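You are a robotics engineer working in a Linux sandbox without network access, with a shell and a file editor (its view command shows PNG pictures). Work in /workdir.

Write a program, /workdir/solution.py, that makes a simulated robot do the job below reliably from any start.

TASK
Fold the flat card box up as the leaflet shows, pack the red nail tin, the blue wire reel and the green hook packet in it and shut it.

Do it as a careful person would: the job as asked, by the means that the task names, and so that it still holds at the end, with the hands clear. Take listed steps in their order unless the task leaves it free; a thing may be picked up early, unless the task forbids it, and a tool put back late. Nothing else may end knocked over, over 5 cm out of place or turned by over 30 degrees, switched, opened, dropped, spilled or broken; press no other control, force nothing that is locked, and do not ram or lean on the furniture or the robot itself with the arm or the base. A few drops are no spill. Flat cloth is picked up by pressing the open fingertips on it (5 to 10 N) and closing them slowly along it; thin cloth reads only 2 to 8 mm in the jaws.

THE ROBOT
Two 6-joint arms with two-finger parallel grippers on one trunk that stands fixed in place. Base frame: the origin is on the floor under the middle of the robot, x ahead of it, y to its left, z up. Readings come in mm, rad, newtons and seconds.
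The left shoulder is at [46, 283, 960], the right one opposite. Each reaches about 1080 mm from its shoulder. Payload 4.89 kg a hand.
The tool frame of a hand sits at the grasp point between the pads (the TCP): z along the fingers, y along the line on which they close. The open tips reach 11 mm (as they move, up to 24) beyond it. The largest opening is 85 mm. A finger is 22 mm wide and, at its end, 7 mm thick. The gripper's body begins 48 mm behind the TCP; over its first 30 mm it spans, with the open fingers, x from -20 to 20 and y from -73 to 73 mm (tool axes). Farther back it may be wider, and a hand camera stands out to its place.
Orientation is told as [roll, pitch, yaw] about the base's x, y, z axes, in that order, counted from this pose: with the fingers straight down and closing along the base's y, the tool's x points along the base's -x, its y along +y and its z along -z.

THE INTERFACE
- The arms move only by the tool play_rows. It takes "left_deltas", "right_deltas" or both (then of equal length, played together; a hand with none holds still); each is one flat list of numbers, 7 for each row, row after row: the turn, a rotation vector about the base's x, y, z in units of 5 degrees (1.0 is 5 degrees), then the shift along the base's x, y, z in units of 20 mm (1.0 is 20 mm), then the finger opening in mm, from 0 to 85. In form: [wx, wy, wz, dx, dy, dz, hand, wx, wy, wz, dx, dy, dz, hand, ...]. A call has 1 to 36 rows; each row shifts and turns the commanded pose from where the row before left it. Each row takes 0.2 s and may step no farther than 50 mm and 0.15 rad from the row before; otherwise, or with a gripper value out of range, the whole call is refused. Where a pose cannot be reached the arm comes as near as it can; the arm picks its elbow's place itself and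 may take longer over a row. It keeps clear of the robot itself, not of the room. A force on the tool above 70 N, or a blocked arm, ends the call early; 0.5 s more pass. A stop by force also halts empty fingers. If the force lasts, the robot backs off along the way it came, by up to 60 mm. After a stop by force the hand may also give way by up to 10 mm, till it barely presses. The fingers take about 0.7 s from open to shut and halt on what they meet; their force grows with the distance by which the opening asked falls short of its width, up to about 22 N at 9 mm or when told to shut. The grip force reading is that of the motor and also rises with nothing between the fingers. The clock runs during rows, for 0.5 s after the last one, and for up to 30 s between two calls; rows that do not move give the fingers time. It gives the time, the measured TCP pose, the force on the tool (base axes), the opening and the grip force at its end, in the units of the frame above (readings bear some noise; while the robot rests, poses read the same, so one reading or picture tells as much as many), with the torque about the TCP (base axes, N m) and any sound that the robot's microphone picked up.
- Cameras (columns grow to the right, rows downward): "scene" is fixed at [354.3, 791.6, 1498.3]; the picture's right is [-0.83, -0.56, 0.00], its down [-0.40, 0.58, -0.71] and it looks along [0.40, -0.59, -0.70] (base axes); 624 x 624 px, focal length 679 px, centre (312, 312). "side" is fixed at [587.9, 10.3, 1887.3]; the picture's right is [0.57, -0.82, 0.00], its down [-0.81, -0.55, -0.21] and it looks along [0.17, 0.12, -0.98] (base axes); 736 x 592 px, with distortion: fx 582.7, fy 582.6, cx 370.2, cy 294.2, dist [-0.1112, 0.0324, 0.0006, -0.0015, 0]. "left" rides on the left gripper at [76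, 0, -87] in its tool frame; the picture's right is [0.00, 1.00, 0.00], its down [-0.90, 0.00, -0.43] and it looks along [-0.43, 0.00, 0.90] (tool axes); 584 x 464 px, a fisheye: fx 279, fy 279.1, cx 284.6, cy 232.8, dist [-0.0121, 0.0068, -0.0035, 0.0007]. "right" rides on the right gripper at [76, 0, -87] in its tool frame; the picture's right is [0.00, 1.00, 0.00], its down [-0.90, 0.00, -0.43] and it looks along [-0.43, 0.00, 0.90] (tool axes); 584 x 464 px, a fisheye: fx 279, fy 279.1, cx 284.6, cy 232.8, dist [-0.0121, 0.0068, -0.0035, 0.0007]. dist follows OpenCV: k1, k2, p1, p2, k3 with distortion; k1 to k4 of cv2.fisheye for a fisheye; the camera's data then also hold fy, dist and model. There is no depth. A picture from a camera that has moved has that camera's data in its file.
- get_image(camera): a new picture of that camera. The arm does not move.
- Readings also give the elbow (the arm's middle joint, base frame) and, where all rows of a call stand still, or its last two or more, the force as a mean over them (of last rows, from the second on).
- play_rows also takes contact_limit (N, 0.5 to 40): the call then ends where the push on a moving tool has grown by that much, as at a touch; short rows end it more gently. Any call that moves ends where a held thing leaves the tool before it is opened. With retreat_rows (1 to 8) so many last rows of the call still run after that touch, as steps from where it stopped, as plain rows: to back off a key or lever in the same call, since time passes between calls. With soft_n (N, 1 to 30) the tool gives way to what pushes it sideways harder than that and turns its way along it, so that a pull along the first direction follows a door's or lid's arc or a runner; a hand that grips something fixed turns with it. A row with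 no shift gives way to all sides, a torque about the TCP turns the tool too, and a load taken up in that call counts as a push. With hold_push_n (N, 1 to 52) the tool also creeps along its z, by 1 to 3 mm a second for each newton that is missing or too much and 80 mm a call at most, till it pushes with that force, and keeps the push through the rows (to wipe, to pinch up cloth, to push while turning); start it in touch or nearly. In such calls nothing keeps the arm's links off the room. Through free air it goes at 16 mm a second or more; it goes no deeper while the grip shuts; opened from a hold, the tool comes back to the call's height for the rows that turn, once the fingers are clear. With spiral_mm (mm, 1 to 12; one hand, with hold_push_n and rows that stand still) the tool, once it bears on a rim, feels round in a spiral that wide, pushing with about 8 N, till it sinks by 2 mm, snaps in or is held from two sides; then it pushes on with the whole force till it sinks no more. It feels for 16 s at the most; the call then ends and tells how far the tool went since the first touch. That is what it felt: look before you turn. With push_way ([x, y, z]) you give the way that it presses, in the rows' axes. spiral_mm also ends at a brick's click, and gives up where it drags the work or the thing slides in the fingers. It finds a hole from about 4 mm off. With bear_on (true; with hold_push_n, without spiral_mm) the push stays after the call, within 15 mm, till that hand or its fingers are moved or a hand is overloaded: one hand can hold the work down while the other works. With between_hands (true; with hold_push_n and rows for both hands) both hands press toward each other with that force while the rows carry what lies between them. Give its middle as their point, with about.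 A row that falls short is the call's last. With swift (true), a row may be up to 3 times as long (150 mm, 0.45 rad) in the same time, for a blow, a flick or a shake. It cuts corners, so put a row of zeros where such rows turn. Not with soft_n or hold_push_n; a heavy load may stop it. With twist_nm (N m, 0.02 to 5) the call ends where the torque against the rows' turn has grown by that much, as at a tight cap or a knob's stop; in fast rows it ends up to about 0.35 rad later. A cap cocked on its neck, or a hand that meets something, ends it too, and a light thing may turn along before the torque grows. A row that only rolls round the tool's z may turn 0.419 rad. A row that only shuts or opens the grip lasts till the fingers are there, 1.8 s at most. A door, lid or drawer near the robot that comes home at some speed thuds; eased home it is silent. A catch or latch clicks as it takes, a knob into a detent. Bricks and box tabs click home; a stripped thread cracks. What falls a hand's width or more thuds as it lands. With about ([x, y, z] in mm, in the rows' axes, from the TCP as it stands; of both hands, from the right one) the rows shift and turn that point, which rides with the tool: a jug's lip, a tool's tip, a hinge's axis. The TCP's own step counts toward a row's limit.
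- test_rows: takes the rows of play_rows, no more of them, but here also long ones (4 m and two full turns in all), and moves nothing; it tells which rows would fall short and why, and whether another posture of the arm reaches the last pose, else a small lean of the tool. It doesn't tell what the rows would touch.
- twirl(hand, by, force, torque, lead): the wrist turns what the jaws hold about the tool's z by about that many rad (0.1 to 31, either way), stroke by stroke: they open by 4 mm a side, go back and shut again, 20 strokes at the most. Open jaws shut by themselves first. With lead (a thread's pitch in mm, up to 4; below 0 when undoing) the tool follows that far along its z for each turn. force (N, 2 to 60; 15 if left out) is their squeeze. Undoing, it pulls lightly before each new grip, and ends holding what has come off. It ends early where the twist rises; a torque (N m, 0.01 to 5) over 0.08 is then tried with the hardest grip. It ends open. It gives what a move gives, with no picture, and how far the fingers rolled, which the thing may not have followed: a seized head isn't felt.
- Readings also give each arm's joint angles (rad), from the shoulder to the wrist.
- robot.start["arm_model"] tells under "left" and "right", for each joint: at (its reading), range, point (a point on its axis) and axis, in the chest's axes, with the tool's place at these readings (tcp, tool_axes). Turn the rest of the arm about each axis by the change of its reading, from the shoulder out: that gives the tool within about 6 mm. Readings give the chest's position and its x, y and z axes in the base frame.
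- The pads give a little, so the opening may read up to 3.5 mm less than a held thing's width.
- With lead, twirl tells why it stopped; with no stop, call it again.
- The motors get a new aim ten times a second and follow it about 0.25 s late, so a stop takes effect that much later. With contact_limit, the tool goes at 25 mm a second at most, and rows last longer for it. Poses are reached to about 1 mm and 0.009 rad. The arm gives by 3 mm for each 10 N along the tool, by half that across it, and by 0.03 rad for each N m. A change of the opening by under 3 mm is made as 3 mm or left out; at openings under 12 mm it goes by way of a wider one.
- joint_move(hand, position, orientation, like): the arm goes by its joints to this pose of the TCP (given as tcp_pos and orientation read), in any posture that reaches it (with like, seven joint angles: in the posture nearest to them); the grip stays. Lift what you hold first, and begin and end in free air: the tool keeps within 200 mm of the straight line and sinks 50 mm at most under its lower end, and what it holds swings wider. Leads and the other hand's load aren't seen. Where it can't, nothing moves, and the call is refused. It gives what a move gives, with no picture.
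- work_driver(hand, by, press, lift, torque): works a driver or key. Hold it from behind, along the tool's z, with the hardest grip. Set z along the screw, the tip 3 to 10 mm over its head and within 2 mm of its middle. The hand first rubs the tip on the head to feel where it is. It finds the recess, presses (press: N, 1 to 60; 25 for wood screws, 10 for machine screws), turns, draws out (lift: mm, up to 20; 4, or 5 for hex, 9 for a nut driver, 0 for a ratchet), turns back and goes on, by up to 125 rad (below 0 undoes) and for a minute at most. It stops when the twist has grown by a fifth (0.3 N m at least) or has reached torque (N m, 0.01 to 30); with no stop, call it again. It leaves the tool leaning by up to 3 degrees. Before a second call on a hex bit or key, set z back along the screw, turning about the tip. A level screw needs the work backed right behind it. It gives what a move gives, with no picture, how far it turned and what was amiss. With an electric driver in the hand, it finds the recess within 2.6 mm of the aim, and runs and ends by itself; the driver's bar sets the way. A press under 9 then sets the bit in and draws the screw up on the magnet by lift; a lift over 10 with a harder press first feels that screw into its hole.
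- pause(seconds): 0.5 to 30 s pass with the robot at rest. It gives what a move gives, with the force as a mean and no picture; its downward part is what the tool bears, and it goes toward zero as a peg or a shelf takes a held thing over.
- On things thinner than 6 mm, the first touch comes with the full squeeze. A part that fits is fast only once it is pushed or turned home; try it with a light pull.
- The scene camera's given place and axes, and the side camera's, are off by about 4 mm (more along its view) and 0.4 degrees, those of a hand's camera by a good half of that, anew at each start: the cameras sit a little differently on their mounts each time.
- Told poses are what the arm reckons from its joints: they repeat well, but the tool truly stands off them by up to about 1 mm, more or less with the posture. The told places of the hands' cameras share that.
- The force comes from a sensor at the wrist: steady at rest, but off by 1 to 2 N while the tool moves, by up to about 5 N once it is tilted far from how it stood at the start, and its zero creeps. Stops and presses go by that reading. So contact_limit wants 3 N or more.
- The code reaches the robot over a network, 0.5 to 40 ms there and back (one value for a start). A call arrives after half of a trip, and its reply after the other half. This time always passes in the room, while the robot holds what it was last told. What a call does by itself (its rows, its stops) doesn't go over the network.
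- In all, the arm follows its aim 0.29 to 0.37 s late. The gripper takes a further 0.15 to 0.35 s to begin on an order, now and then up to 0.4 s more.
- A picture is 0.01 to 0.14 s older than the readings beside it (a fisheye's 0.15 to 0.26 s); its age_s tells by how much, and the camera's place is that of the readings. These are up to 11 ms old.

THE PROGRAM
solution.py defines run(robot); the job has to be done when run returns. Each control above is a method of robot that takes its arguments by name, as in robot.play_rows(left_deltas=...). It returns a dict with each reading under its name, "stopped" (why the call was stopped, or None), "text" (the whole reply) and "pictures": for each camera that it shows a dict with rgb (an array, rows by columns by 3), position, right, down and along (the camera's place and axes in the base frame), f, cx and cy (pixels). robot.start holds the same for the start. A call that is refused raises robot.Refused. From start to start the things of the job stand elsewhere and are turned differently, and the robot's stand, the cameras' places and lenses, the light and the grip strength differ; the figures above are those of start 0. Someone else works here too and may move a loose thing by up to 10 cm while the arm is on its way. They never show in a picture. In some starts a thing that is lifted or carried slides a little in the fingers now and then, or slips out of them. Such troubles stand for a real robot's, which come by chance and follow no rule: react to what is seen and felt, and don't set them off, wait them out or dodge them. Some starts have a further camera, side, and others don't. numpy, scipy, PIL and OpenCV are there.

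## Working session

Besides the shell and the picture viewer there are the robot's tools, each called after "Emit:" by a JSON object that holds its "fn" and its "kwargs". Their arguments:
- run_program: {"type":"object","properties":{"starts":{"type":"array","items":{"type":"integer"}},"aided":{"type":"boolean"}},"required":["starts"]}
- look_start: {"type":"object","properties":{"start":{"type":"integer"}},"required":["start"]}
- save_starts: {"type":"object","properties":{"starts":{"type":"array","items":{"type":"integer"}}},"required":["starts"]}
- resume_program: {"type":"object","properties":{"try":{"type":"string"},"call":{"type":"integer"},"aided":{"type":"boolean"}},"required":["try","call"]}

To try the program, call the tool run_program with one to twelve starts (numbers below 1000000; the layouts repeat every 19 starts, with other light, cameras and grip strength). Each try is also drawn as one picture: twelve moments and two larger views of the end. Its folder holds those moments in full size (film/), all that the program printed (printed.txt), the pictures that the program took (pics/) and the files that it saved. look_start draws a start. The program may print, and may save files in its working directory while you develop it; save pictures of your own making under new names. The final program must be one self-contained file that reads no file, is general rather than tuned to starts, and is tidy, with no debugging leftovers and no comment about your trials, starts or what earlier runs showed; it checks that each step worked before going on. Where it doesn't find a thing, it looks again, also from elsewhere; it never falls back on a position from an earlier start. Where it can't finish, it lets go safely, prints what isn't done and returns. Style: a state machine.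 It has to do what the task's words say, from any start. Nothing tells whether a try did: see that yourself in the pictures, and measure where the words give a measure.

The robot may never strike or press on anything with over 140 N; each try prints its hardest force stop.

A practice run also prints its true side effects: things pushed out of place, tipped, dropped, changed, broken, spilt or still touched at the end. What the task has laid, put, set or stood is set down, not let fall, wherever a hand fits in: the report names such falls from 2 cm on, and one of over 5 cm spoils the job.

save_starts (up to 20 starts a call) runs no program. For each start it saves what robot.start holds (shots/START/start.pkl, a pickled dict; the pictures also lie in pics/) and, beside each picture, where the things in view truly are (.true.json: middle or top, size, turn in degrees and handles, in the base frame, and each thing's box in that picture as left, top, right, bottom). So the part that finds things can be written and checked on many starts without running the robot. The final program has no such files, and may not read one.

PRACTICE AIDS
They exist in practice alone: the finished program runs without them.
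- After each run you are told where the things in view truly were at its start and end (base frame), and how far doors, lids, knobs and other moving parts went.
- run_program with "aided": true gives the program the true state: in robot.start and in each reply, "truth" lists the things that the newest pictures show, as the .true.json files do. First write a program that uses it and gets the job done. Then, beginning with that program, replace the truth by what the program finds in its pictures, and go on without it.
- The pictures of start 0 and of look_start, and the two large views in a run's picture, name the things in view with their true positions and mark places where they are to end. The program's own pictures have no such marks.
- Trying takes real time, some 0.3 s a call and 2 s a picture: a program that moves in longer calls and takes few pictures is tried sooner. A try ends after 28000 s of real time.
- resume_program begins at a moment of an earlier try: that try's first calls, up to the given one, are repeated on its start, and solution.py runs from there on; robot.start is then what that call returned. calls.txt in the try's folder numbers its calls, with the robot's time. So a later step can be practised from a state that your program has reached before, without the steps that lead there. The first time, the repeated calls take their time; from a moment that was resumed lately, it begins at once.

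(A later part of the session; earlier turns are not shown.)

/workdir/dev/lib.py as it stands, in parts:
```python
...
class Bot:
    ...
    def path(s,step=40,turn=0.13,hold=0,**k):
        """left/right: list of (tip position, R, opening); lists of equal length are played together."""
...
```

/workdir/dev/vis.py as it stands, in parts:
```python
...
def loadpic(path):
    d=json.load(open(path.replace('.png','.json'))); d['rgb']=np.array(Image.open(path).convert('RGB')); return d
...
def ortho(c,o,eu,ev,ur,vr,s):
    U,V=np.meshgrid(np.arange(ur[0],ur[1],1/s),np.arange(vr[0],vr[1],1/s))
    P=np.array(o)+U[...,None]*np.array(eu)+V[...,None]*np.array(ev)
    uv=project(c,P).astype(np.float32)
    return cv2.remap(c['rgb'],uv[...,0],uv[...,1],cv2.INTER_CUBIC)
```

```bash
cd /workdir; ls; cat dev/lib.py; cat dev/steps.py; cat dev/e3.py
```

```text
L
M
dev
pics
runs
shots
solution.py
start0
summ.py
import numpy as np, cv2, time, os, json, pickle
from scipy.spatial.transform import Rotation as Rot
np.set_printoptions(precision=1,suppress=True,linewidth=160)
R0=np.diag([-1.,1.,-1.])
TABLE=740.
def rpy2R(o): return Rot.from_euler('xyz',o).as_matrix()@R0
def R2rpy(R): return Rot.from_matrix(R@R0.T).as_euler('xyz')
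def rot(ax,deg):
    a=np.array({'x':(1,0,0),'y':(0,1,0),'z':(0,0,1)}[ax] if isinstance(ax,str) else ax,float)
    return Rot.from_rotvec(a/np.linalg.norm(a)*np.radians(deg)).as_matrix()
def V(*a): return np.array(a,float)
def tiplen(w): return 11+np.sqrt(57.5**2-(37-(85.3-w)/2)**2)-44
class Bot:
    def __init__(s,robot):
        s.r=robot; s.last=robot.start; s.cmd={}; s.grip={}; s.T={}; s.nc=0
        s.log=open('log.txt','w')
        if 'left_tcp_pos' not in s.last: s.last=robot.pause(seconds=0.5); s.nc+=1
        for h in('left','right'):
            s.sync(h); s.grip[h]=float(np.clip(s.last[h+'_width'],0,85))
            if s.grip[h]<1: s.grip[h]=0.
    def say(s,*a): print(f'[{s.nc}]',*a,file=s.log,flush=True)
    def pose(s,h): return np.array(s.last[h+'_tcp_pos'],float),rpy2R(s.last[h+'_orientation'])
    def tip(s,h):
        p,R=s.pose(h); return p+R[:,2]*tiplen(s.last[h+'_width'])
    def force(s,h): return np.array(s.last.get(h+'_mean force',s.last[h+'_ft_force']))
    def sync(s,h): s.cmd[h]=s.pose(h)
    def notes(s):
        return [l for l in s.last['text'].split('\n') if not any(k in l for k in('_tcp_pos','_orient','_force','_torque','_width','_joint','_elbow','chest','time_s','joints allow','_mean'))]
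    def call(s,name,**k):
        s.last=getattr(s.r,name)(**k); s.nc+=1
        n=[l[:110] for l in s.notes() if 'still pressing' not in l and 'stops so far' not in l and 'changed by as much' not in l]
        if n: s.say('   note',n)
        return s.last
    def look(s,*cams,show=True):
        for c in cams or ('side',):
            r=s.r.get_image(camera=c); s.nc+=1
            s.pic=r['pictures'][c]
        s.T={t['name'].replace('flat card box ',''):t for t in r.get('truth',[])}
        if show:
            b=s.T.get('flat card box')
            s.say('   T',b and (b['centre'],b['yaw'],b['tilt']),' '.join(f"{''.join(w[0] for w in n.split()).upper() if n!='lid' else 'LID'}={t['now']}" for n,t in sorted(s.T.items()) if abs(t.get('now',0))>0.9))
        return s.pic
    def path(s,step=40,turn=0.13,hold=0,**k):
        """left/right: list of (tip position, R, opening); lists of equal length are played together."""
        tg={h:k.pop(h) for h in('left','right') if h in k}
        tg={h:(v if isinstance(v,list) else [v]) for h,v in tg.items()}
        cur={h:(s.cmd[h][0]+s.cmd[h][1][:,2]*tiplen(s.grip[h]),s.cmd[h][1],s.grip[h]) for h in tg}
        prev={h:s.cmd[h] for h in tg}; rows={h:[] for h in tg}
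        for i in range(max(map(len,tg.values()))):
            nx={h:tg[h][min(i,len(tg[h])-1)] for h in tg}
            N=1
            for h,(p,R,g) in nx.items():
                N=max(N,int(np.ceil(np.linalg.norm(V(*p)-cur[h][0])/step-1e-6)),int(np.ceil(Rot.from_matrix(R@cur[h][1].T).magnitude()/turn-1e-6)))
            for h,(p,R,g) in nx.items():
                p0,Ra,g0=cur[h]; w=Rot.from_matrix(R@Ra.T).as_rotvec()
                for j in range(1,N+1):
                    f=j/N; Rj=Rot.from_rotvec(w*f).as_matrix()@Ra; gj=g0+(g-g0)*f
                    pj=p0+(V(*p)-p0)*f-Rj[:,2]*tiplen(gj)
                    rows[h].append([*(w/N/np.radians(5)),*((pj-prev[h][0])/20),g]); prev[h]=(pj,Rj)
                cur[h]=(V(*p),R,g)
        for h in tg: rows[h]+=[[0]*6+[cur[h][2]]]*hold
        N=len(rows[h]); bad=False
        s.devcheck(rows)
        for i in range(0,N,36):
            s.call('play_rows',**{h+'_deltas':[float(x) for r in rows[h][i:i+36] for x in r] for h in rows},**k)
            bad=s.last['stopped'] or 'out of reach' in s.last['text']
            if bad: break
        for h in tg:
            s.cmd[h]=prev[h]; s.grip[h]=cur[h][2]
            if bad or 'hold_push_n' in k or 'soft_n' in k: s.sync(h)
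        return s.last
    def devcheck(s,rows):
        import sys
        if '/workdir/dev' not in sys.path: sys.path.insert(0,'/workdir/dev')
        import geo
        P={h:s.cmd[h] for h in s.cmd}; g=dict(s.grip); worst=(999,0); q={h:np.array(s.last[h+'_joint angles'])[geo.J] for h in P}; S={}
        N=len(next(iter(rows.values())))
        for i in range(N):
            for h in rows:
                r=np.array(rows[h][i]); P[h]=(P[h][0]+r[3:6]*20,Rot.from_rotvec(r[:3]*np.radians(5)).as_matrix()@P[h][1]); g[h]=r[6]
            if i%2 and i<N-1: continue
            for h in P:
                if h in rows or h not in S:
                    H,A,q[h],e=geo.arm_spheres(h,*P[h],g[h],q[h]); S[h]=np.vstack([H,A])
            worst=min(worst,(geo.gap(S['left'],S['right']),i))
        if worst[0]<12: s.say('   GAP %.0f in row %d'%worst)
    def st(s,h,F=None,tag=''):
        p=s.tip(h); f=s.force(h)
        if F is not None: p=F.inv(p); f=F.R.T@f
        s.say(tag,h,'tip',p,'F',f,'w',s.last[h+'_width'],'t',s.last['time_s'])
class Frame:
    def __init__(s,x,y,yaw): s.o=V(x,y,TABLE); s.yaw=yaw; s.R=rot('z',yaw)
    def __call__(s,u,v,z): return s.o+s.R@V(u,v,z)
    def inv(s,p): return s.R.T@(p-s.o)
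UP=V(0,0,1)
def aim(fwd=0,side=0,spin=0): return rot('x',side)@rot('y',-fwd)@rot('z',spin)@R0
def cs(d): return np.cos(np.radians(d)),np.sin(np.radians(d))
LOC={'flat card box':(0,0),'inside':(0,2)}
class Job(Bot):
    hand={'F':'right','B':'left'}
    def locate(s,cam='side'):
        s.look(cam); t=s.T.get('flat card box')
        c=V(*t['centre'][:2]); yaw=t['yaw']
        for n,k in(('lid flap',1),('lid',1),('back wall',1)):
            if n in s.T:
                d=V(*s.T[n]['pivot'][:2])-c
                if np.linalg.norm(d)>130: yaw=np.degrees(np.arctan2(-d[0],d[1])); break
        s.F=Frame(*c,yaw)
    def W(s,p,R,g): return (s.F(*p),s.F.R@R,g)
    def go(s,**k):
        for r in 'FB':
            if r in k:
                v=k.pop(r); k[s.hand[r]]=[s.W(*w) for w in (v if isinstance(v,list) else [v])]
        if 'way' in k: k['push_way']=[float(x) for x in s.F.R@V(*k.pop('way'))]
        return s.path(**k)
    def at(s,r): return s.F.inv(s.tip(s.hand[r]))
    def ori(s,r): return s.F.R.T@s.cmd[s.hand[r]][1]
    def rep(s,r,tag=''): s.st(s.hand[r],s.F,tag)
    def over(s,**k):
        """rise, cross at height, and come down to each hand's pose"""
        H=k.pop('H',110); w={}
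        for r,(p,R,g) in k.items():
            a=s.at(r); g0=s.grip[s.hand[r]]
            w[r]=[((a[0],a[1],max(a[2],H)),s.ori(r),g0),((p[0],p[1],max(p[2],H)),R,g),(p,R,g)]
        return s.go(**w,step=35)
    def rise(s,*rs,H=110):
        s.go(**{r:((*s.at(r)[:2],max(H,s.at(r)[2])),s.ori(r),s.grip[s.hand[r]]) for r in rs},step=25)
    def unpress(s,r):
        s.go(**{r:(s.at(r)+UP*32,s.ori(r),0)},step=12); s.sync(s.hand[r])
    def home(s,*rs):
        for r in rs:
            s.over(**{r:((-30,-190,130),aim(0,10),0) if r=='F' else ((-30,230,130),aim(0,-10),0)})
    def press(s,r,force):
        R=s.ori(r); a=s.at(r)
        s.go(**{r:((a[0],a[1],-6),R,0)},contact_limit=4,step=3)
        s.go(**{r:(s.at(r),R,0)},hold=5,hold_push_n=force,way=(0,0,-1),bear_on=True)
    def drag(s,x,y):
        s.locate()
        pF,pB=(0,-110),(0,230); RF,RB=aim(10,10),aim(10,-10)
        s.over(F=((*pF,16),RF,0),B=((*pB,16),RB,0))
        for r,p,R in(('F',pF,RF),('B',pB,RB)): s.go(**{r:((*p,-5),R,0)},contact_limit=4,step=3)
        zF,zB=s.at('F')[2]-7,s.at('B')[2]-7
        s.go(F=((*pF,zF),RF,0),B=((*pB,zB),RB,0),step=3); s.rep('F');s.rep('B')
        s.F=Frame(x,y,0)
        s.go(F=((*pF,zF),RF,0),B=((*pB,zB),RB,0),step=8); s.rep('F');s.rep('B')
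        s.rise('F','B'); s.locate()
    def lift_edge(s,r,hinge,n,L,R,half,push=15):
        """hinge: point (u,v) on the crease; n: unit (u,v) from the free edge to the crease"""
        h=V(*hinge,0); n=V(*n,0); start=h-n*(L+half+5)
        s.go(**{r:(start-6*UP,R,0)},contact_limit=3,step=2)
        z=s.at(r)[2]+0.3; s.rep(r,'table')
        s.go(**{r:(start+n*12+z*UP,R,0)},contact_limit=4,step=1); s.rep(r,'edge')
        p=s.at(r); p[2]=z
        arc=lambda a: n*L*(1-cs(a)[0])+UP*L*cs(a)[1]
        s.go(**{r:[(p,R,0)]*4+[(p+arc(a),R,0) for a in range(3,28,3)]},hold_push_n=push,way=n); s.rep(r,'arc1')
        p=s.at(r)-arc(27)
        s.go(**{r:[(p+arc(a),R,0) for a in range(30,58,3)]},hold_push_n=push-2,way=n*.77-UP*.64); s.rep(r,'arc2')
        a=s.at(r); b=h-n*(L+half+6)
        s.go(**{r:[(a+UP*3-n*4,R,0),(b+UP*a[2],R,0),(b+UP*6,R,0)]},step=10)
    def sweep(s,r,hinge,n,R,corner,pts,back=True):
        """carry the finger's leading corner through (angle, radius) points about a crease"""
        h=V(*hinge,1.5); n=V(*n,0)
        w=[(h+rad*(-n*cs(a)[0]+UP*cs(a)[1])+1.5*(-n*cs(a)[1]-UP*cs(a)[0])-corner,R,0) for a,rad in pts]
        s.go(**{r:w},step=7,hold=1); s.rep(r,'swept')
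        if DEV: s.look('side')
        if back: s.go(**{r:[(w[-1][0]+UP*25-n*22,R,0),(w[-1][0]+UP*50-n*65,R,0)]},step=10)
    def far_side(s):
        s.locate(); R=aim()
        s.over(B=((-20,-40,18),aim(0,-40),0),F=((171,-40,8),R,0)); s.press('B',40)
        s.lift_edge('F',(101.5,-40),(-1,0),53.2,R,11); s.locate()
        s.sweep('F',(101.5,-40),(-1,0),R,V(-11,0,0),[(10,53),(30,47),(50,43),(70,41)]+[(a,40) for a in range(80,141,10)])
        s.rise('F','B'); s.look('side')
    def near_side(s):
        s.locate(); R=aim(35,10); c=-11*R[:,0]
        s.over(B=((10,40,18),aim(0,-35),0),F=((-185,-40,-25),R,0)); s.press('B',25)
        s.sweep('F',(-101.5,-40),(1,0),R,c,[(-20,60),(-18,45)]+[(a,41) for a in range(0,141,10)])
        s.rise('F','B'); s.look('side')
    def ear(s,r,su,sv):
        R=aim(0,0,90 if r=='F' else -90); w=46
        P=lambda a,b,w=w,z=20: ((su*(101.5-(a-w/2)),sv*(88.2+b),z),R,w)
        s.over(**{r:P(-38,35)})
        s.go(**{r:[P(10,36),P(22,25),P(26,12),P(26,-8),P(22,-25)]},step=7); s.rep(r,'ear')
        if DEV: s.look('side')
        s.go(**{r:P(10.5,-25,12)},hold=4); s.rep(r,'pinch')
        if DEV: s.look('side',s.hand[r])
        s.go(**{r:P(22,-25)},hold=2)
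        s.go(**{r:P(22,-25,w,70)},step=10)
    def ears(s):
        s.locate()
        s.over(B=((0,50,18),aim(0,-30),0)); s.press('B',20)
        s.ear('F',1,-1); s.ear('F',-1,-1); s.rise('B'); s.locate()
        s.over(F=((0,-30,18),aim(0,25),0),B=((100,130,110),aim(0,0,-90),46)); s.press('F',20)
        s.ear('B',1,1); s.ear('B',-1,1); s.rise('F','B'); s.look('side','scene')
DEV=True
def run(robot):
    s=Job(robot); s.drag(725,10)
    R=aim(35,10); c=-11*R[:,0]
    s.over(F=((-185,-40,-25),R,0)); s.over(B=((10,40,18),aim(0,-35),0)); s.press('B',25)
    def sw(angles): s.sweep('F',(-101.5,-40),(1,0),R,c,[(a,41) for a in angles],back=False)
    s.sweep('F',(-101.5,-40),(1,0),R,c,[(-20,60),(-18,45)]+[(a,41) for a in range(0,141,10)],back=False)
    sw(range(130,39,-10))
    for i in range(2): sw(range(50,141,10)); sw(range(130,39,-10))
    sw(range(50,141,10)); s.call('pause',seconds=30); s.say('held 30'); sw(range(130,39,-10))
    sw(range(50,181,10)); s.rep('F'); sw(range(170,39,-10))
    s.rise('F'); s.locate()
    s.ear('F',-1,-1); s.look('side')
```

```bash
cd /workdir; cat dev/kin.py dev/geo.py dev/vis.py; cat L M; ls runs; ls start0/pics; ls shots/0 shots/0/pics
```

```text
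import numpy as np, pickle
from scipy.spatial.transform import Rotation as Rot
R0=np.diag([-1.,1.,-1.])
def rot(ax,deg):
    a=np.array({'x':(1,0,0),'y':(0,1,0),'z':(0,0,1)}[ax] if isinstance(ax,str) else ax,float)
    a=a/np.linalg.norm(a); t=np.radians(deg)
    K=np.array([[0,-a[2],a[1]],[a[2],0,-a[0]],[-a[1],a[0],0]])
    return np.eye(3)+np.sin(t)*K+(1-np.cos(t))*K@K
ST=pickle.load(open('/workdir/shots/0/start.pkl','rb'))
J=[0,1,3,4,5,6]
class Kin:
    def __init__(s,h):
        m=ST['arm_model'][h]; c=np.array([0,0,960.])
        s.q0=np.array(m['at'])[J]; s.P=np.array(m['point'])[J]+c; s.A=np.array(m['axis'])[J]; s.A/=np.linalg.norm(s.A,axis=1)[:,None]
        s.t=np.array(m['tcp'])+c; s.R=np.array(m['tool_axes']).T; s.rng=np.array(m['range'])[J]
    def fk(s,q):
        R=np.eye(3); t=np.zeros(3); P=[];A=[]
        for i in range(6):
            P.append(R@s.P[i]+t); A.append(R@s.A[i])
            Ri=rot(s.A[i],np.degrees(q[i]-s.q0[i])); t=t+R@(s.P[i]-Ri@s.P[i]); R=R@Ri
        return R@s.t+t,R@s.R,np.array(P),np.array(A)
    def ik(s,p,R,q=None,it=60):
        q=s.q0.copy() if q is None else q.copy()
        for _ in range(it):
            t,Rc,P,A=s.fk(q)
            e=np.r_[(p-t)/300,Rot.from_matrix(R@Rc.T).as_rotvec()]
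            if np.linalg.norm(e)<1e-4: break
            Jm=np.vstack([np.cross(A,t-P).T/300,A.T])
            dq=Jm.T@np.linalg.solve(Jm@Jm.T+1e-4*np.eye(6),e)
            q=np.clip(q+dq/max(1,np.abs(dq).max()/0.3),s.rng[:,0],s.rng[:,1])
        return q,np.linalg.norm(e)
K={h:Kin(h) for h in('left','right')}
import numpy as np, cv2
from kin import *
def tiplen(w): return 11+np.sqrt(57.5**2-(37-(85.3-w)/2)**2)-44
def seg(a,b,r,st=12):
    n=max(2,int(np.linalg.norm(np.array(b,float)-a)/st)+1); return [(*p,r) for p in np.linspace(a,b,n)]
def hand_spheres(w):
    t=tiplen(w); S=[]
    for s in(-1,1):
        for x in(-7.5,0,7.5): S+=seg((x,s*(w/2+3.5),t-3.5),(x,s*(w/2+3.5),t-37),3.5,5)
        S+=seg((0,s*(w/2+10),t-20),(0,s*(w/2+12),t-45),7,5)
        for x in(-11,11):
            S+=seg((x,s*(w/2+12),t-45),(x,s*13,-80),8,8)
        ky=46+(w/85)*17
        S+=seg((0,s*(w/2+14),t-45),(0,s*ky,t-80),10,8)+seg((0,s*ky,t-80),(0,s*32,-88),10,8)
    S+=seg((0,0,-88),(0,0,-142),39)+[(0,0,-66,20),(0,18,-66,20),(0,-18,-66,20)]
    S+=[(76,0,-100,27)]+seg((38,0,-125),(76,0,-110),10)
    return np.array(S)
def arm_spheres(h,p,R,w,q=None):
    q,e=K[h].ik(p,R,q); t,Rc,P,A=K[h].fk(q)
    H=hand_spheres(w); H[:,:3]=H[:,:3]@R.T+p
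    W2=p-242*R[:,2]
    S=seg(p-150*R[:,2],W2-15*R[:,2],42)
    w1=P[4]; d=(W2-w1)/np.linalg.norm(W2-w1)
    S+=seg(W2,w1-15*d,42)
    d=(w1-P[3])/np.linalg.norm(w1-P[3]); S+=seg(w1,P[3]-15*d,42)+seg(P[3],P[2],42,25)
    return H,np.array(S),q,e
def gap(A,B):
    return (np.linalg.norm(A[:,None,:3]-B[None,:,:3],axis=2)-A[:,None,3]-B[None,:,3]).min()
def check(tag,**k):
    """k: hand=(tip,R,w) in base frame"""
    out={}; msg=tag+':'
    for h,(tip,R,w) in k.items():
        H,S,q,e=arm_spheres(h,np.array(tip)-R[:,2]*tiplen(w),R,w); out[h]=np.vstack([H,S])
        msg+=f' {h} err {e:.3f} elbow {q[2]:.2f} w2 {q[4]:.2f} w3 {q[5]:.2f} low {(out[h][:,2]-out[h][:,3])[H.shape[0]-30:].min()-740:.0f};'
    if len(out)==2: msg+=f' GAP {gap(out["left"],out["right"]):.0f}'
    print(msg); return out
def aim(fwd=0,side=0,spin=0):
    """tool leaning so that it points fwd degrees to +u and side degrees to +v"""
    return rot('x',side)@rot('y',-fwd)@rot('z',spin)@R0
import numpy as np, cv2, json
from PIL import Image
def loadpic(path):
    d=json.load(open(path.replace('.png','.json'))); d['rgb']=np.array(Image.open(path).convert('RGB')); return d
def project(c,P):
    P=np.asarray(P,float); d=P-np.array(c['position'])
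    x=d@np.array(c['right']); y=d@np.array(c['down']); z=d@np.array(c['along'])
    fy=c.get('fy',c['f'])
    if c.get('model')=='fisheye':
        r=np.hypot(x,y)+1e-9; t=np.arctan2(r,z); k=c['dist']; t2=t*t
        s=t*(1+t2*(k[0]+t2*(k[1]+t2*(k[2]+t2*k[3]))))/r
        a,b=x*s,y*s
    else:
        z=np.maximum(z,1e-3); a,b=x/z,y/z
        if 'dist' in c:
            k1,k2,p1,p2,k3=c['dist']; r2=a*a+b*b; g=1+r2*(k1+r2*(k2+r2*k3))
            a,b=a*g+2*p1*a*b+p2*(r2+2*a*a),b*g+p1*(r2+2*b*b)+2*p2*a*b
    return np.stack([c['f']*a+c['cx'],fy*b+c['cy']],-1)
def ortho(c,o,eu,ev,ur,vr,s):
    U,V=np.meshgrid(np.arange(ur[0],ur[1],1/s),np.arange(vr[0],vr[1],1/s))
    P=np.array(o)+U[...,None]*np.array(eu)+V[...,None]*np.array(ev)
    uv=project(c,P).astype(np.float32)
    return cv2.remap(c['rgb'],uv[...,0],uv[...,1],cv2.INTER_CUBIC)
#!/bin/bash
d=$(ls -d /workdir/runs/* | tail -${2:-1} | head -1); echo $d; tail -n ${1:-200} $d/log.txt | cut -c1-300
#!/usr/bin/env python3
# M cam n [cols] : montage of the last n pictures of that camera in the last run
import sys,glob,os
from PIL import Image
d=os.environ.get('RUN') and glob.glob('/workdir/runs/'+os.environ['RUN']+'*')[0] or sorted(glob.glob('/workdir/runs/*'))[-1]
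fs=sorted(glob.glob(f'{d}/pics/*_{sys.argv[1]}.png'))
sel=sys.argv[2]
fs=[fs[int(i)] for i in sel.split(',') if i] if ',' in sel else fs[-int(sel):]
C=int(sys.argv[3]) if len(sys.argv)>3 else 3
ims=[Image.open(f) for f in fs]; w,h=ims[0].size
im=Image.new('RGB',(w*min(C,len(ims)),h*((len(ims)+C-1)//C)))
for i,a in enumerate(ims): im.paste(a.rotate(180) if sys.argv[1] in('left','right') else a,(w*(i%C),h*(i//C)))
im.save('/tmp/a.png'); print([os.path.basename(f) for f in fs])
002_start0
003_start0
004_start0
005_start0
006_start0
007_start0
008_start5
009_start5
010_start5
011_start5
000_left.json
000_left.png
000_right.json
000_right.png
000_scene.json
000_scene.png
000_side.json
000_side.png
shots/0:
pics
start.pkl

shots/0/pics:
000_left.json
000_left.png
000_left.true.json
000_right.json
000_right.png
000_right.true.json
000_scene.json
000_scene.png
000_scene.true.json
000_side.json
000_side.png
000_side.true.json
```

View /workdir/start0/pics/000_scene.png

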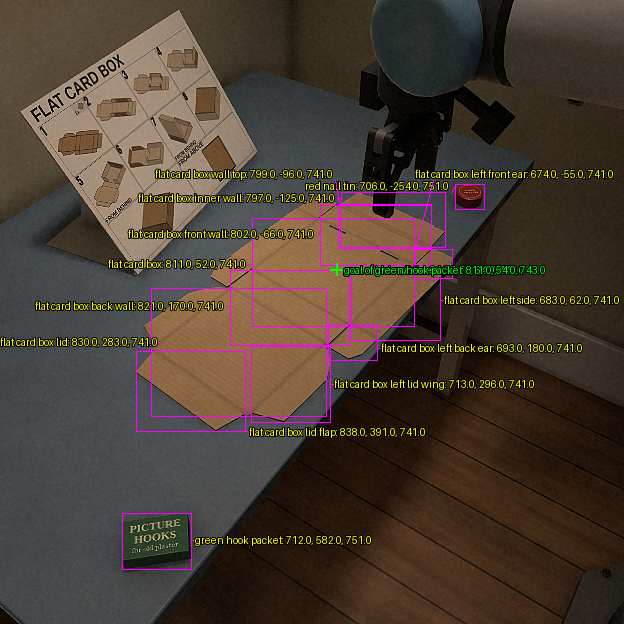

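View /workdir/start0/pics/000_side.png

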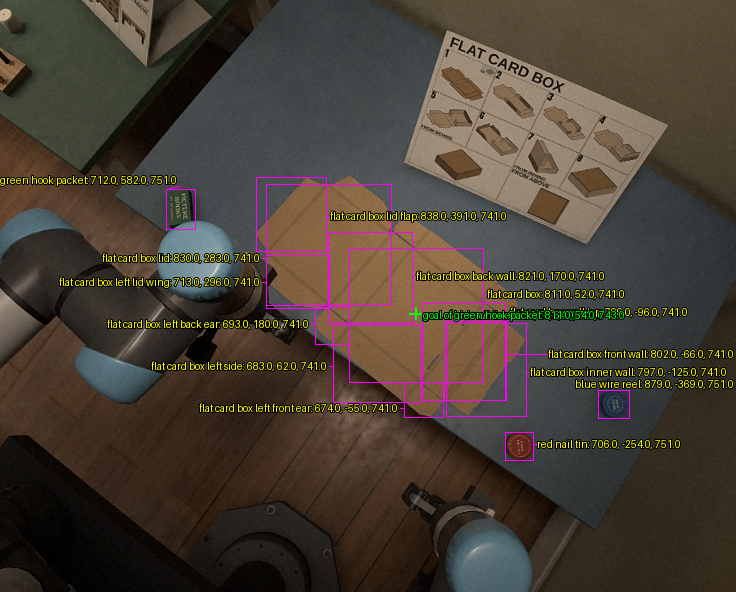

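```bash
cd /workdir; cat shots/0/pics/000_side.true.json | python3 -c "
import json,sys
for t in json.load(sys.stdin): print(t)
" 2>&1 | cut -c1-420; ls pics; ./L 60
```

```text
time_s
things
/workdir/runs/011_start5
[1]    T ([793.0, -33.0, 741.0], -2.0, 0) 
[5]  right tip [   0.1 -110.     4.5] F [-1.8 -1.5 10.8] w 0.0 t 8.3
[5]  left tip [  0.6 230.4   3.8] F [ 1.8 -0.5 11.9] w 0.0 t 8.3
[6]  right tip [   1.6 -111.1    4.2] F [ 2.2 -5.9 10.9] w 0.0 t 11.4
[6]  left tip [  1.5 229.2   3.8] F [ 4.7 -3.1 13.6] w 0.0 t 11.4
[8]    T ([739.0, 2.0, 742.0], -1.0, 0) 
[14] swept right tip [-79.9 -38.5  26.5] F [-3.1 -0.6  1.8] w 0.0 t 31.5
[15]    T ([740.0, 2.0, 741.0], -1.0, 0) LS=134.3
[16] swept right tip [-143.5  -38.3   21. ] F [-0.8 -1.2 -1.9] w 0.0 t 36.5
[17]    T ([740.0, 2.0, 741.0], -1.0, 0) LS=71.1
[18] swept right tip [-81.  -38.4  25.1] F [-3.8  0.2  1.9] w 0.0 t 41.5
[19]    T ([740.0, 2.0, 741.0], -1.0, 0) LS=134.4
[20] swept right tip [-143.9  -38.    21.1] F [-1.4 -0.9 -2.1] w 0.0 t 46.4
[21]    T ([740.0, 2.0, 741.0], -1.0, 0) LS=74.1
[22] swept right tip [-81.1 -38.   25. ] F [-3.7 -0.6  2.4] w 0.0 t 51.3
[23]    T ([740.0, 2.0, 741.0], -1.0, 0) LS=134.5
[24] swept right tip [-143.7  -37.9   21.2] F [-1.5 -0.8 -2. ] w 0.0 t 56.2
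[25]    T ([740.0, 2.0, 741.0], -1.0, 0) LS=76.0
[26] swept right tip [-80.9 -38.   24.8] F [-3.2 -1.7  1.7] w 0.0 t 61.1
[27]    T ([741.0, 2.0, 741.0], -1.0, 0) LS=134.6
[28] held 30
[29] swept right tip [-143.3  -37.9   20.9] F [-1.6 -1.1 -2.3] w 0.0 t 96.6
[30]    T ([741.0, 2.0, 741.0], -1.0, 0) LS=80.1
[31] swept right tip [-74.1 -38.1  16.5] F [-17.1  -6.3  38.8] w 0.0 t 103.1
[32]    T ([741.0, 2.0, 741.0], -1.0, 0) LBE=-47.5 LFE=-47.6 LS=152.9
[32]  right tip [-74.1 -38.1  16.5] F [-17.1  -6.3  38.8] w 0.0 t 103.1
[33] swept right tip [-143.5  -38.    20.7] F [-0.8 -0.9 -2.5] w 0.0 t 109.7
[34]    T ([741.0, 2.0, 741.0], -1.0, 0) LBE=-34.5 LFE=-34.5 LS=87.9
[36]    T ([741.0, 2.0, 741.0], -1.0, 0) LBE=-34.5 LFE=-34.5 LS=87.9
[38]    note ['stopped in row 17 (left hand): the force on the tool passed its limit at 70 N (the readings are from after the']
[38] ear right tip [-97.8 -94.7  22.2] F [-0.7 -0.1 -1.3] w 46.4 t 120.2
[39]    T ([762.0, 29.0, 742.0], 1.0, 0) FW=-1.6 IW=1.3 LBE=-34.3 LFE=21.6 LS=97.1 RBE=1.2 WT=1.4
[40] pinch right tip [-98.  -64.3  20.5] F [-0.3 -0.9 -0.9] w 12.3 t 122.8
[42]    T ([775.0, 37.0, 742.0], 3.0, 0) FW=-1.6 IW=1.3 LBE=-34.3 LFE=5.8 LS=88.1 RBE=1.2 WT=1.3
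[45]    T ([775.0, 37.0, 742.0], 3.0, 0) FW=-1.6 IW=1.3 LBE=-34.3 LFE=5.8 LS=88.1 RBE=1.2 WT=1.3
```

```bash
cd /workdir; python3 - <<'E'
import json,glob,numpy as np
for s in range(19):
    T={}
    for f in glob.glob(f'shots/{s}/pics/*.true.json'):
        for t in json.load(open(f))['things']: T[t['name']]=t
    g=lambda n:T[n].get('centre',T[n].get('top'))[:2] if n in T else None
    b=T['flat card box']; 
    print(s,[int(v) for v in g('flat card box')],b['yaw'],'tin',g('red nail tin'),'reel',g('blue wire reel'),'pk',g('green hook packet'),T.get('green hook packet',{}).get('yaw'))
    if s==0: print([ (n) for n in T]); print(T['flat card box']); print(T['flat card box lid']);print(T['red nail tin'])
E
cat summ.py | head -20
```

```text
0 [811, 52] -5.0 tin [706.0, -254.0] reel [879.0, -369.0] pk [712.0, 582.0] -136.0
['flat card box', 'red nail tin', 'flat card box inside', 'blue wire reel', 'green hook packet', 'flat card box left back ear', 'flat card box left lid wing', 'flat card box left front ear', 'flat card box left side', 'flat card box back wall', 'flat card box lid', 'flat card box inner wall', 'flat card box wall top', 'flat card box front wall', 'flat card box lid flap']
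{'name': 'flat card box', 'centre': [811.0, 52.0, 741.0], 'size': [203.0, 183.0, 3.0], 'yaw': -5.0, 'tilt': 0, 'foot_top_z': [740.0, 743.0], 'box': [141, 208, 240, 311]}
{'name': 'flat card box lid', 'centre': [830.0, 283.0, 741.0], 'moves': 'turns', 'axis': [1.0, -0.08, 0.0], 'pivot': [823.0, 196.0, 741.0], 'now': 0.0, 'shut_open': [90.0, 0.0], 'box': [265, 222, 371, 317]}
{'name': 'red nail tin', 'centre': [706.0, -254.0, 751.0], 'size': [51.0, 51.0, 22.0], 'yaw': 38.0, 'tilt': 0, 'foot_top_z': [740.0, 762.0], 'box': [46, 204, 68, 231]}
1 [802, 123] -172.0 tin [663.0, -144.0] reel [710.0, -435.0] pk [733.0, 505.0] 165.0
2 [782, -17] 13.0 tin [682.0, -224.0] reel [751.0, -334.0] pk [811.0, 544.0] -37.0
3 [787, -77] 7.0 tin [732.0, -365.0] reel [785.0, -530.0] pk [865.0, 382.0] 66.0
4 [799, 25] 27.0 tin [757.0, -379.0] reel [813.0, -268.0] pk [722.0, 457.0] -20.0
5 [793, -33] -2.0 tin [762.0, -495.0] reel [742.0, -347.0] pk [732.0, 471.0] -25.0
6 [833, -89] 8.0 tin [749.0, -340.0] reel [848.0, -366.0] pk [776.0, 469.0] 116.0
7 [832, -87] 6.0 tin [709.0, -375.0] reel [905.0, -355.0] pk [744.0, 398.0] -119.0
8 [810, 168] -16.0 tin [668.0, -449.0] reel [888.0, -247.0] pk [652.0, 385.0] 148.0
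9 [774, 40] -6.0 tin [856.0, -370.0] reel [847.0, -237.0] pk [840.0, 481.0] -12.0
10 [799, -44] 18.0 tin [729.0, -366.0] reel [819.0, -351.0] pk [822.0, 359.0] -58.0
11 [797, -47] 11.0 tin [848.0, -274.0] reel [946.0, -378.0] pk [811.0, 514.0] -60.0
12 [792, -144] 4.0 tin [805.0, -433.0] reel [933.0, -388.0] pk [853.0, 337.0] -179.0
13 [793, 47] 11.0 tin [684.0, -283.0] reel [968.0, -238.0] pk [698.0, 498.0] -120.0
14 [811, 25] -11.0 tin [802.0, -264.0] reel [789.0, -406.0] pk [822.0, 540.0] 33.0
15 [764, -124] 11.0 tin [753.0, -421.0] reel [880.0, -483.0] pk [716.0, 378.0] 141.0
16 [781, 172] 168.0 tin [657.0, -259.0] reel [754.0, -274.0] pk [774.0, 571.0] 90.0
17 [806, 44] 16.0 tin [668.0, -313.0] reel [737.0, -415.0] pk [729.0, 479.0] -108.0
18 [798, 27] -7.0 tin [876.0, -332.0] reel [714.0, -333.0] pk [861.0, 487.0] -129.0
import json,glob,pickle,numpy as np
for s in range(19):
    T={}
    for f in glob.glob(f'shots/{s}/pics/*.true.json'):
        for t in json.load(open(f))['things']: T[t['name']]=t
    st=pickle.load(open(f'shots/{s}/start.pkl','rb'))
    print('==',s,list(st['pictures']),st['chest position'],st['left_tcp_pos'],st['right_tcp_pos'], st['pictures']['scene']['position'])
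    for n,t in T.items():
        if 'size' in t: print('   ',n,t.get('centre',t.get('top')),t['size'],t['yaw'])
    print('    parts',[n.replace('flat card box ','') for n,t in T.items() if 'size' not in t])
```

```bash
cd /workdir; python3 - <<'E'
import json,glob,numpy as np,sys
sys.path.insert(0,'dev')
from vis import *
T={}
for f in glob.glob(f'shots/0/pics/*.true.json'):
    for t in json.load(open(f))['things']: T[t['name']]=t
for n,t in T.items(): print(n,t.get('shut_open'),t.get('size'),t.get('centre'))
ims=[]
for s in (5,6):
    c=loadpic(f'shots/{s}/pics/000_side.png')
    im=ortho(c,(0,0,740),(0,-1,0),(-1,0,0),(-650,650),(-1100,-500),0.7)
    for x in range(550,1100,50): cv2.putText(im,str(x),(0,int((1100-x)*.7)),0,0.4,(255,255,0)); cv2.line(im,(30,int((1100-x)*.7)),(60,int((1100-x)*.7)),(255,255,0))
    ims.append(im)
Image.fromarray(np.vstack(ims)).save('/tmp/a.png')
E
```

```text
flat card box None [203.0, 183.0, 3.0] [811.0, 52.0, 741.0]
red nail tin None [51.0, 51.0, 22.0] [706.0, -254.0, 751.0]
flat card box inside None [176.0, 146.0] None
blue wire reel None [52.0, 52.0, 22.0] [879.0, -369.0, 751.0]
green hook packet None [75.0, 48.0, 22.0] [712.0, 582.0, 751.0]
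flat card box left back ear [90.0, 0.0] None [693.0, 180.0, 741.0]
flat card box left lid wing [90.0, 0.0] None [713.0, 296.0, 741.0]
flat card box left front ear [90.0, 0.0] None [674.0, -55.0, 741.0]
flat card box left side [90.0, 0.0] None [683.0, 62.0, 741.0]
flat card box back wall [90.0, 0.0] None [821.0, 170.0, 741.0]
flat card box lid [90.0, 0.0] None [830.0, 283.0, 741.0]
flat card box inner wall [90.0, 0.0] None [797.0, -125.0, 741.0]
flat card box wall top [90.0, 0.0] None [799.0, -96.0, 741.0]
flat card box front wall [90.0, 0.0] None [802.0, -66.0, 741.0]
flat card box lid flap [90.0, 0.0] None [838.0, 391.0, 741.0]
```

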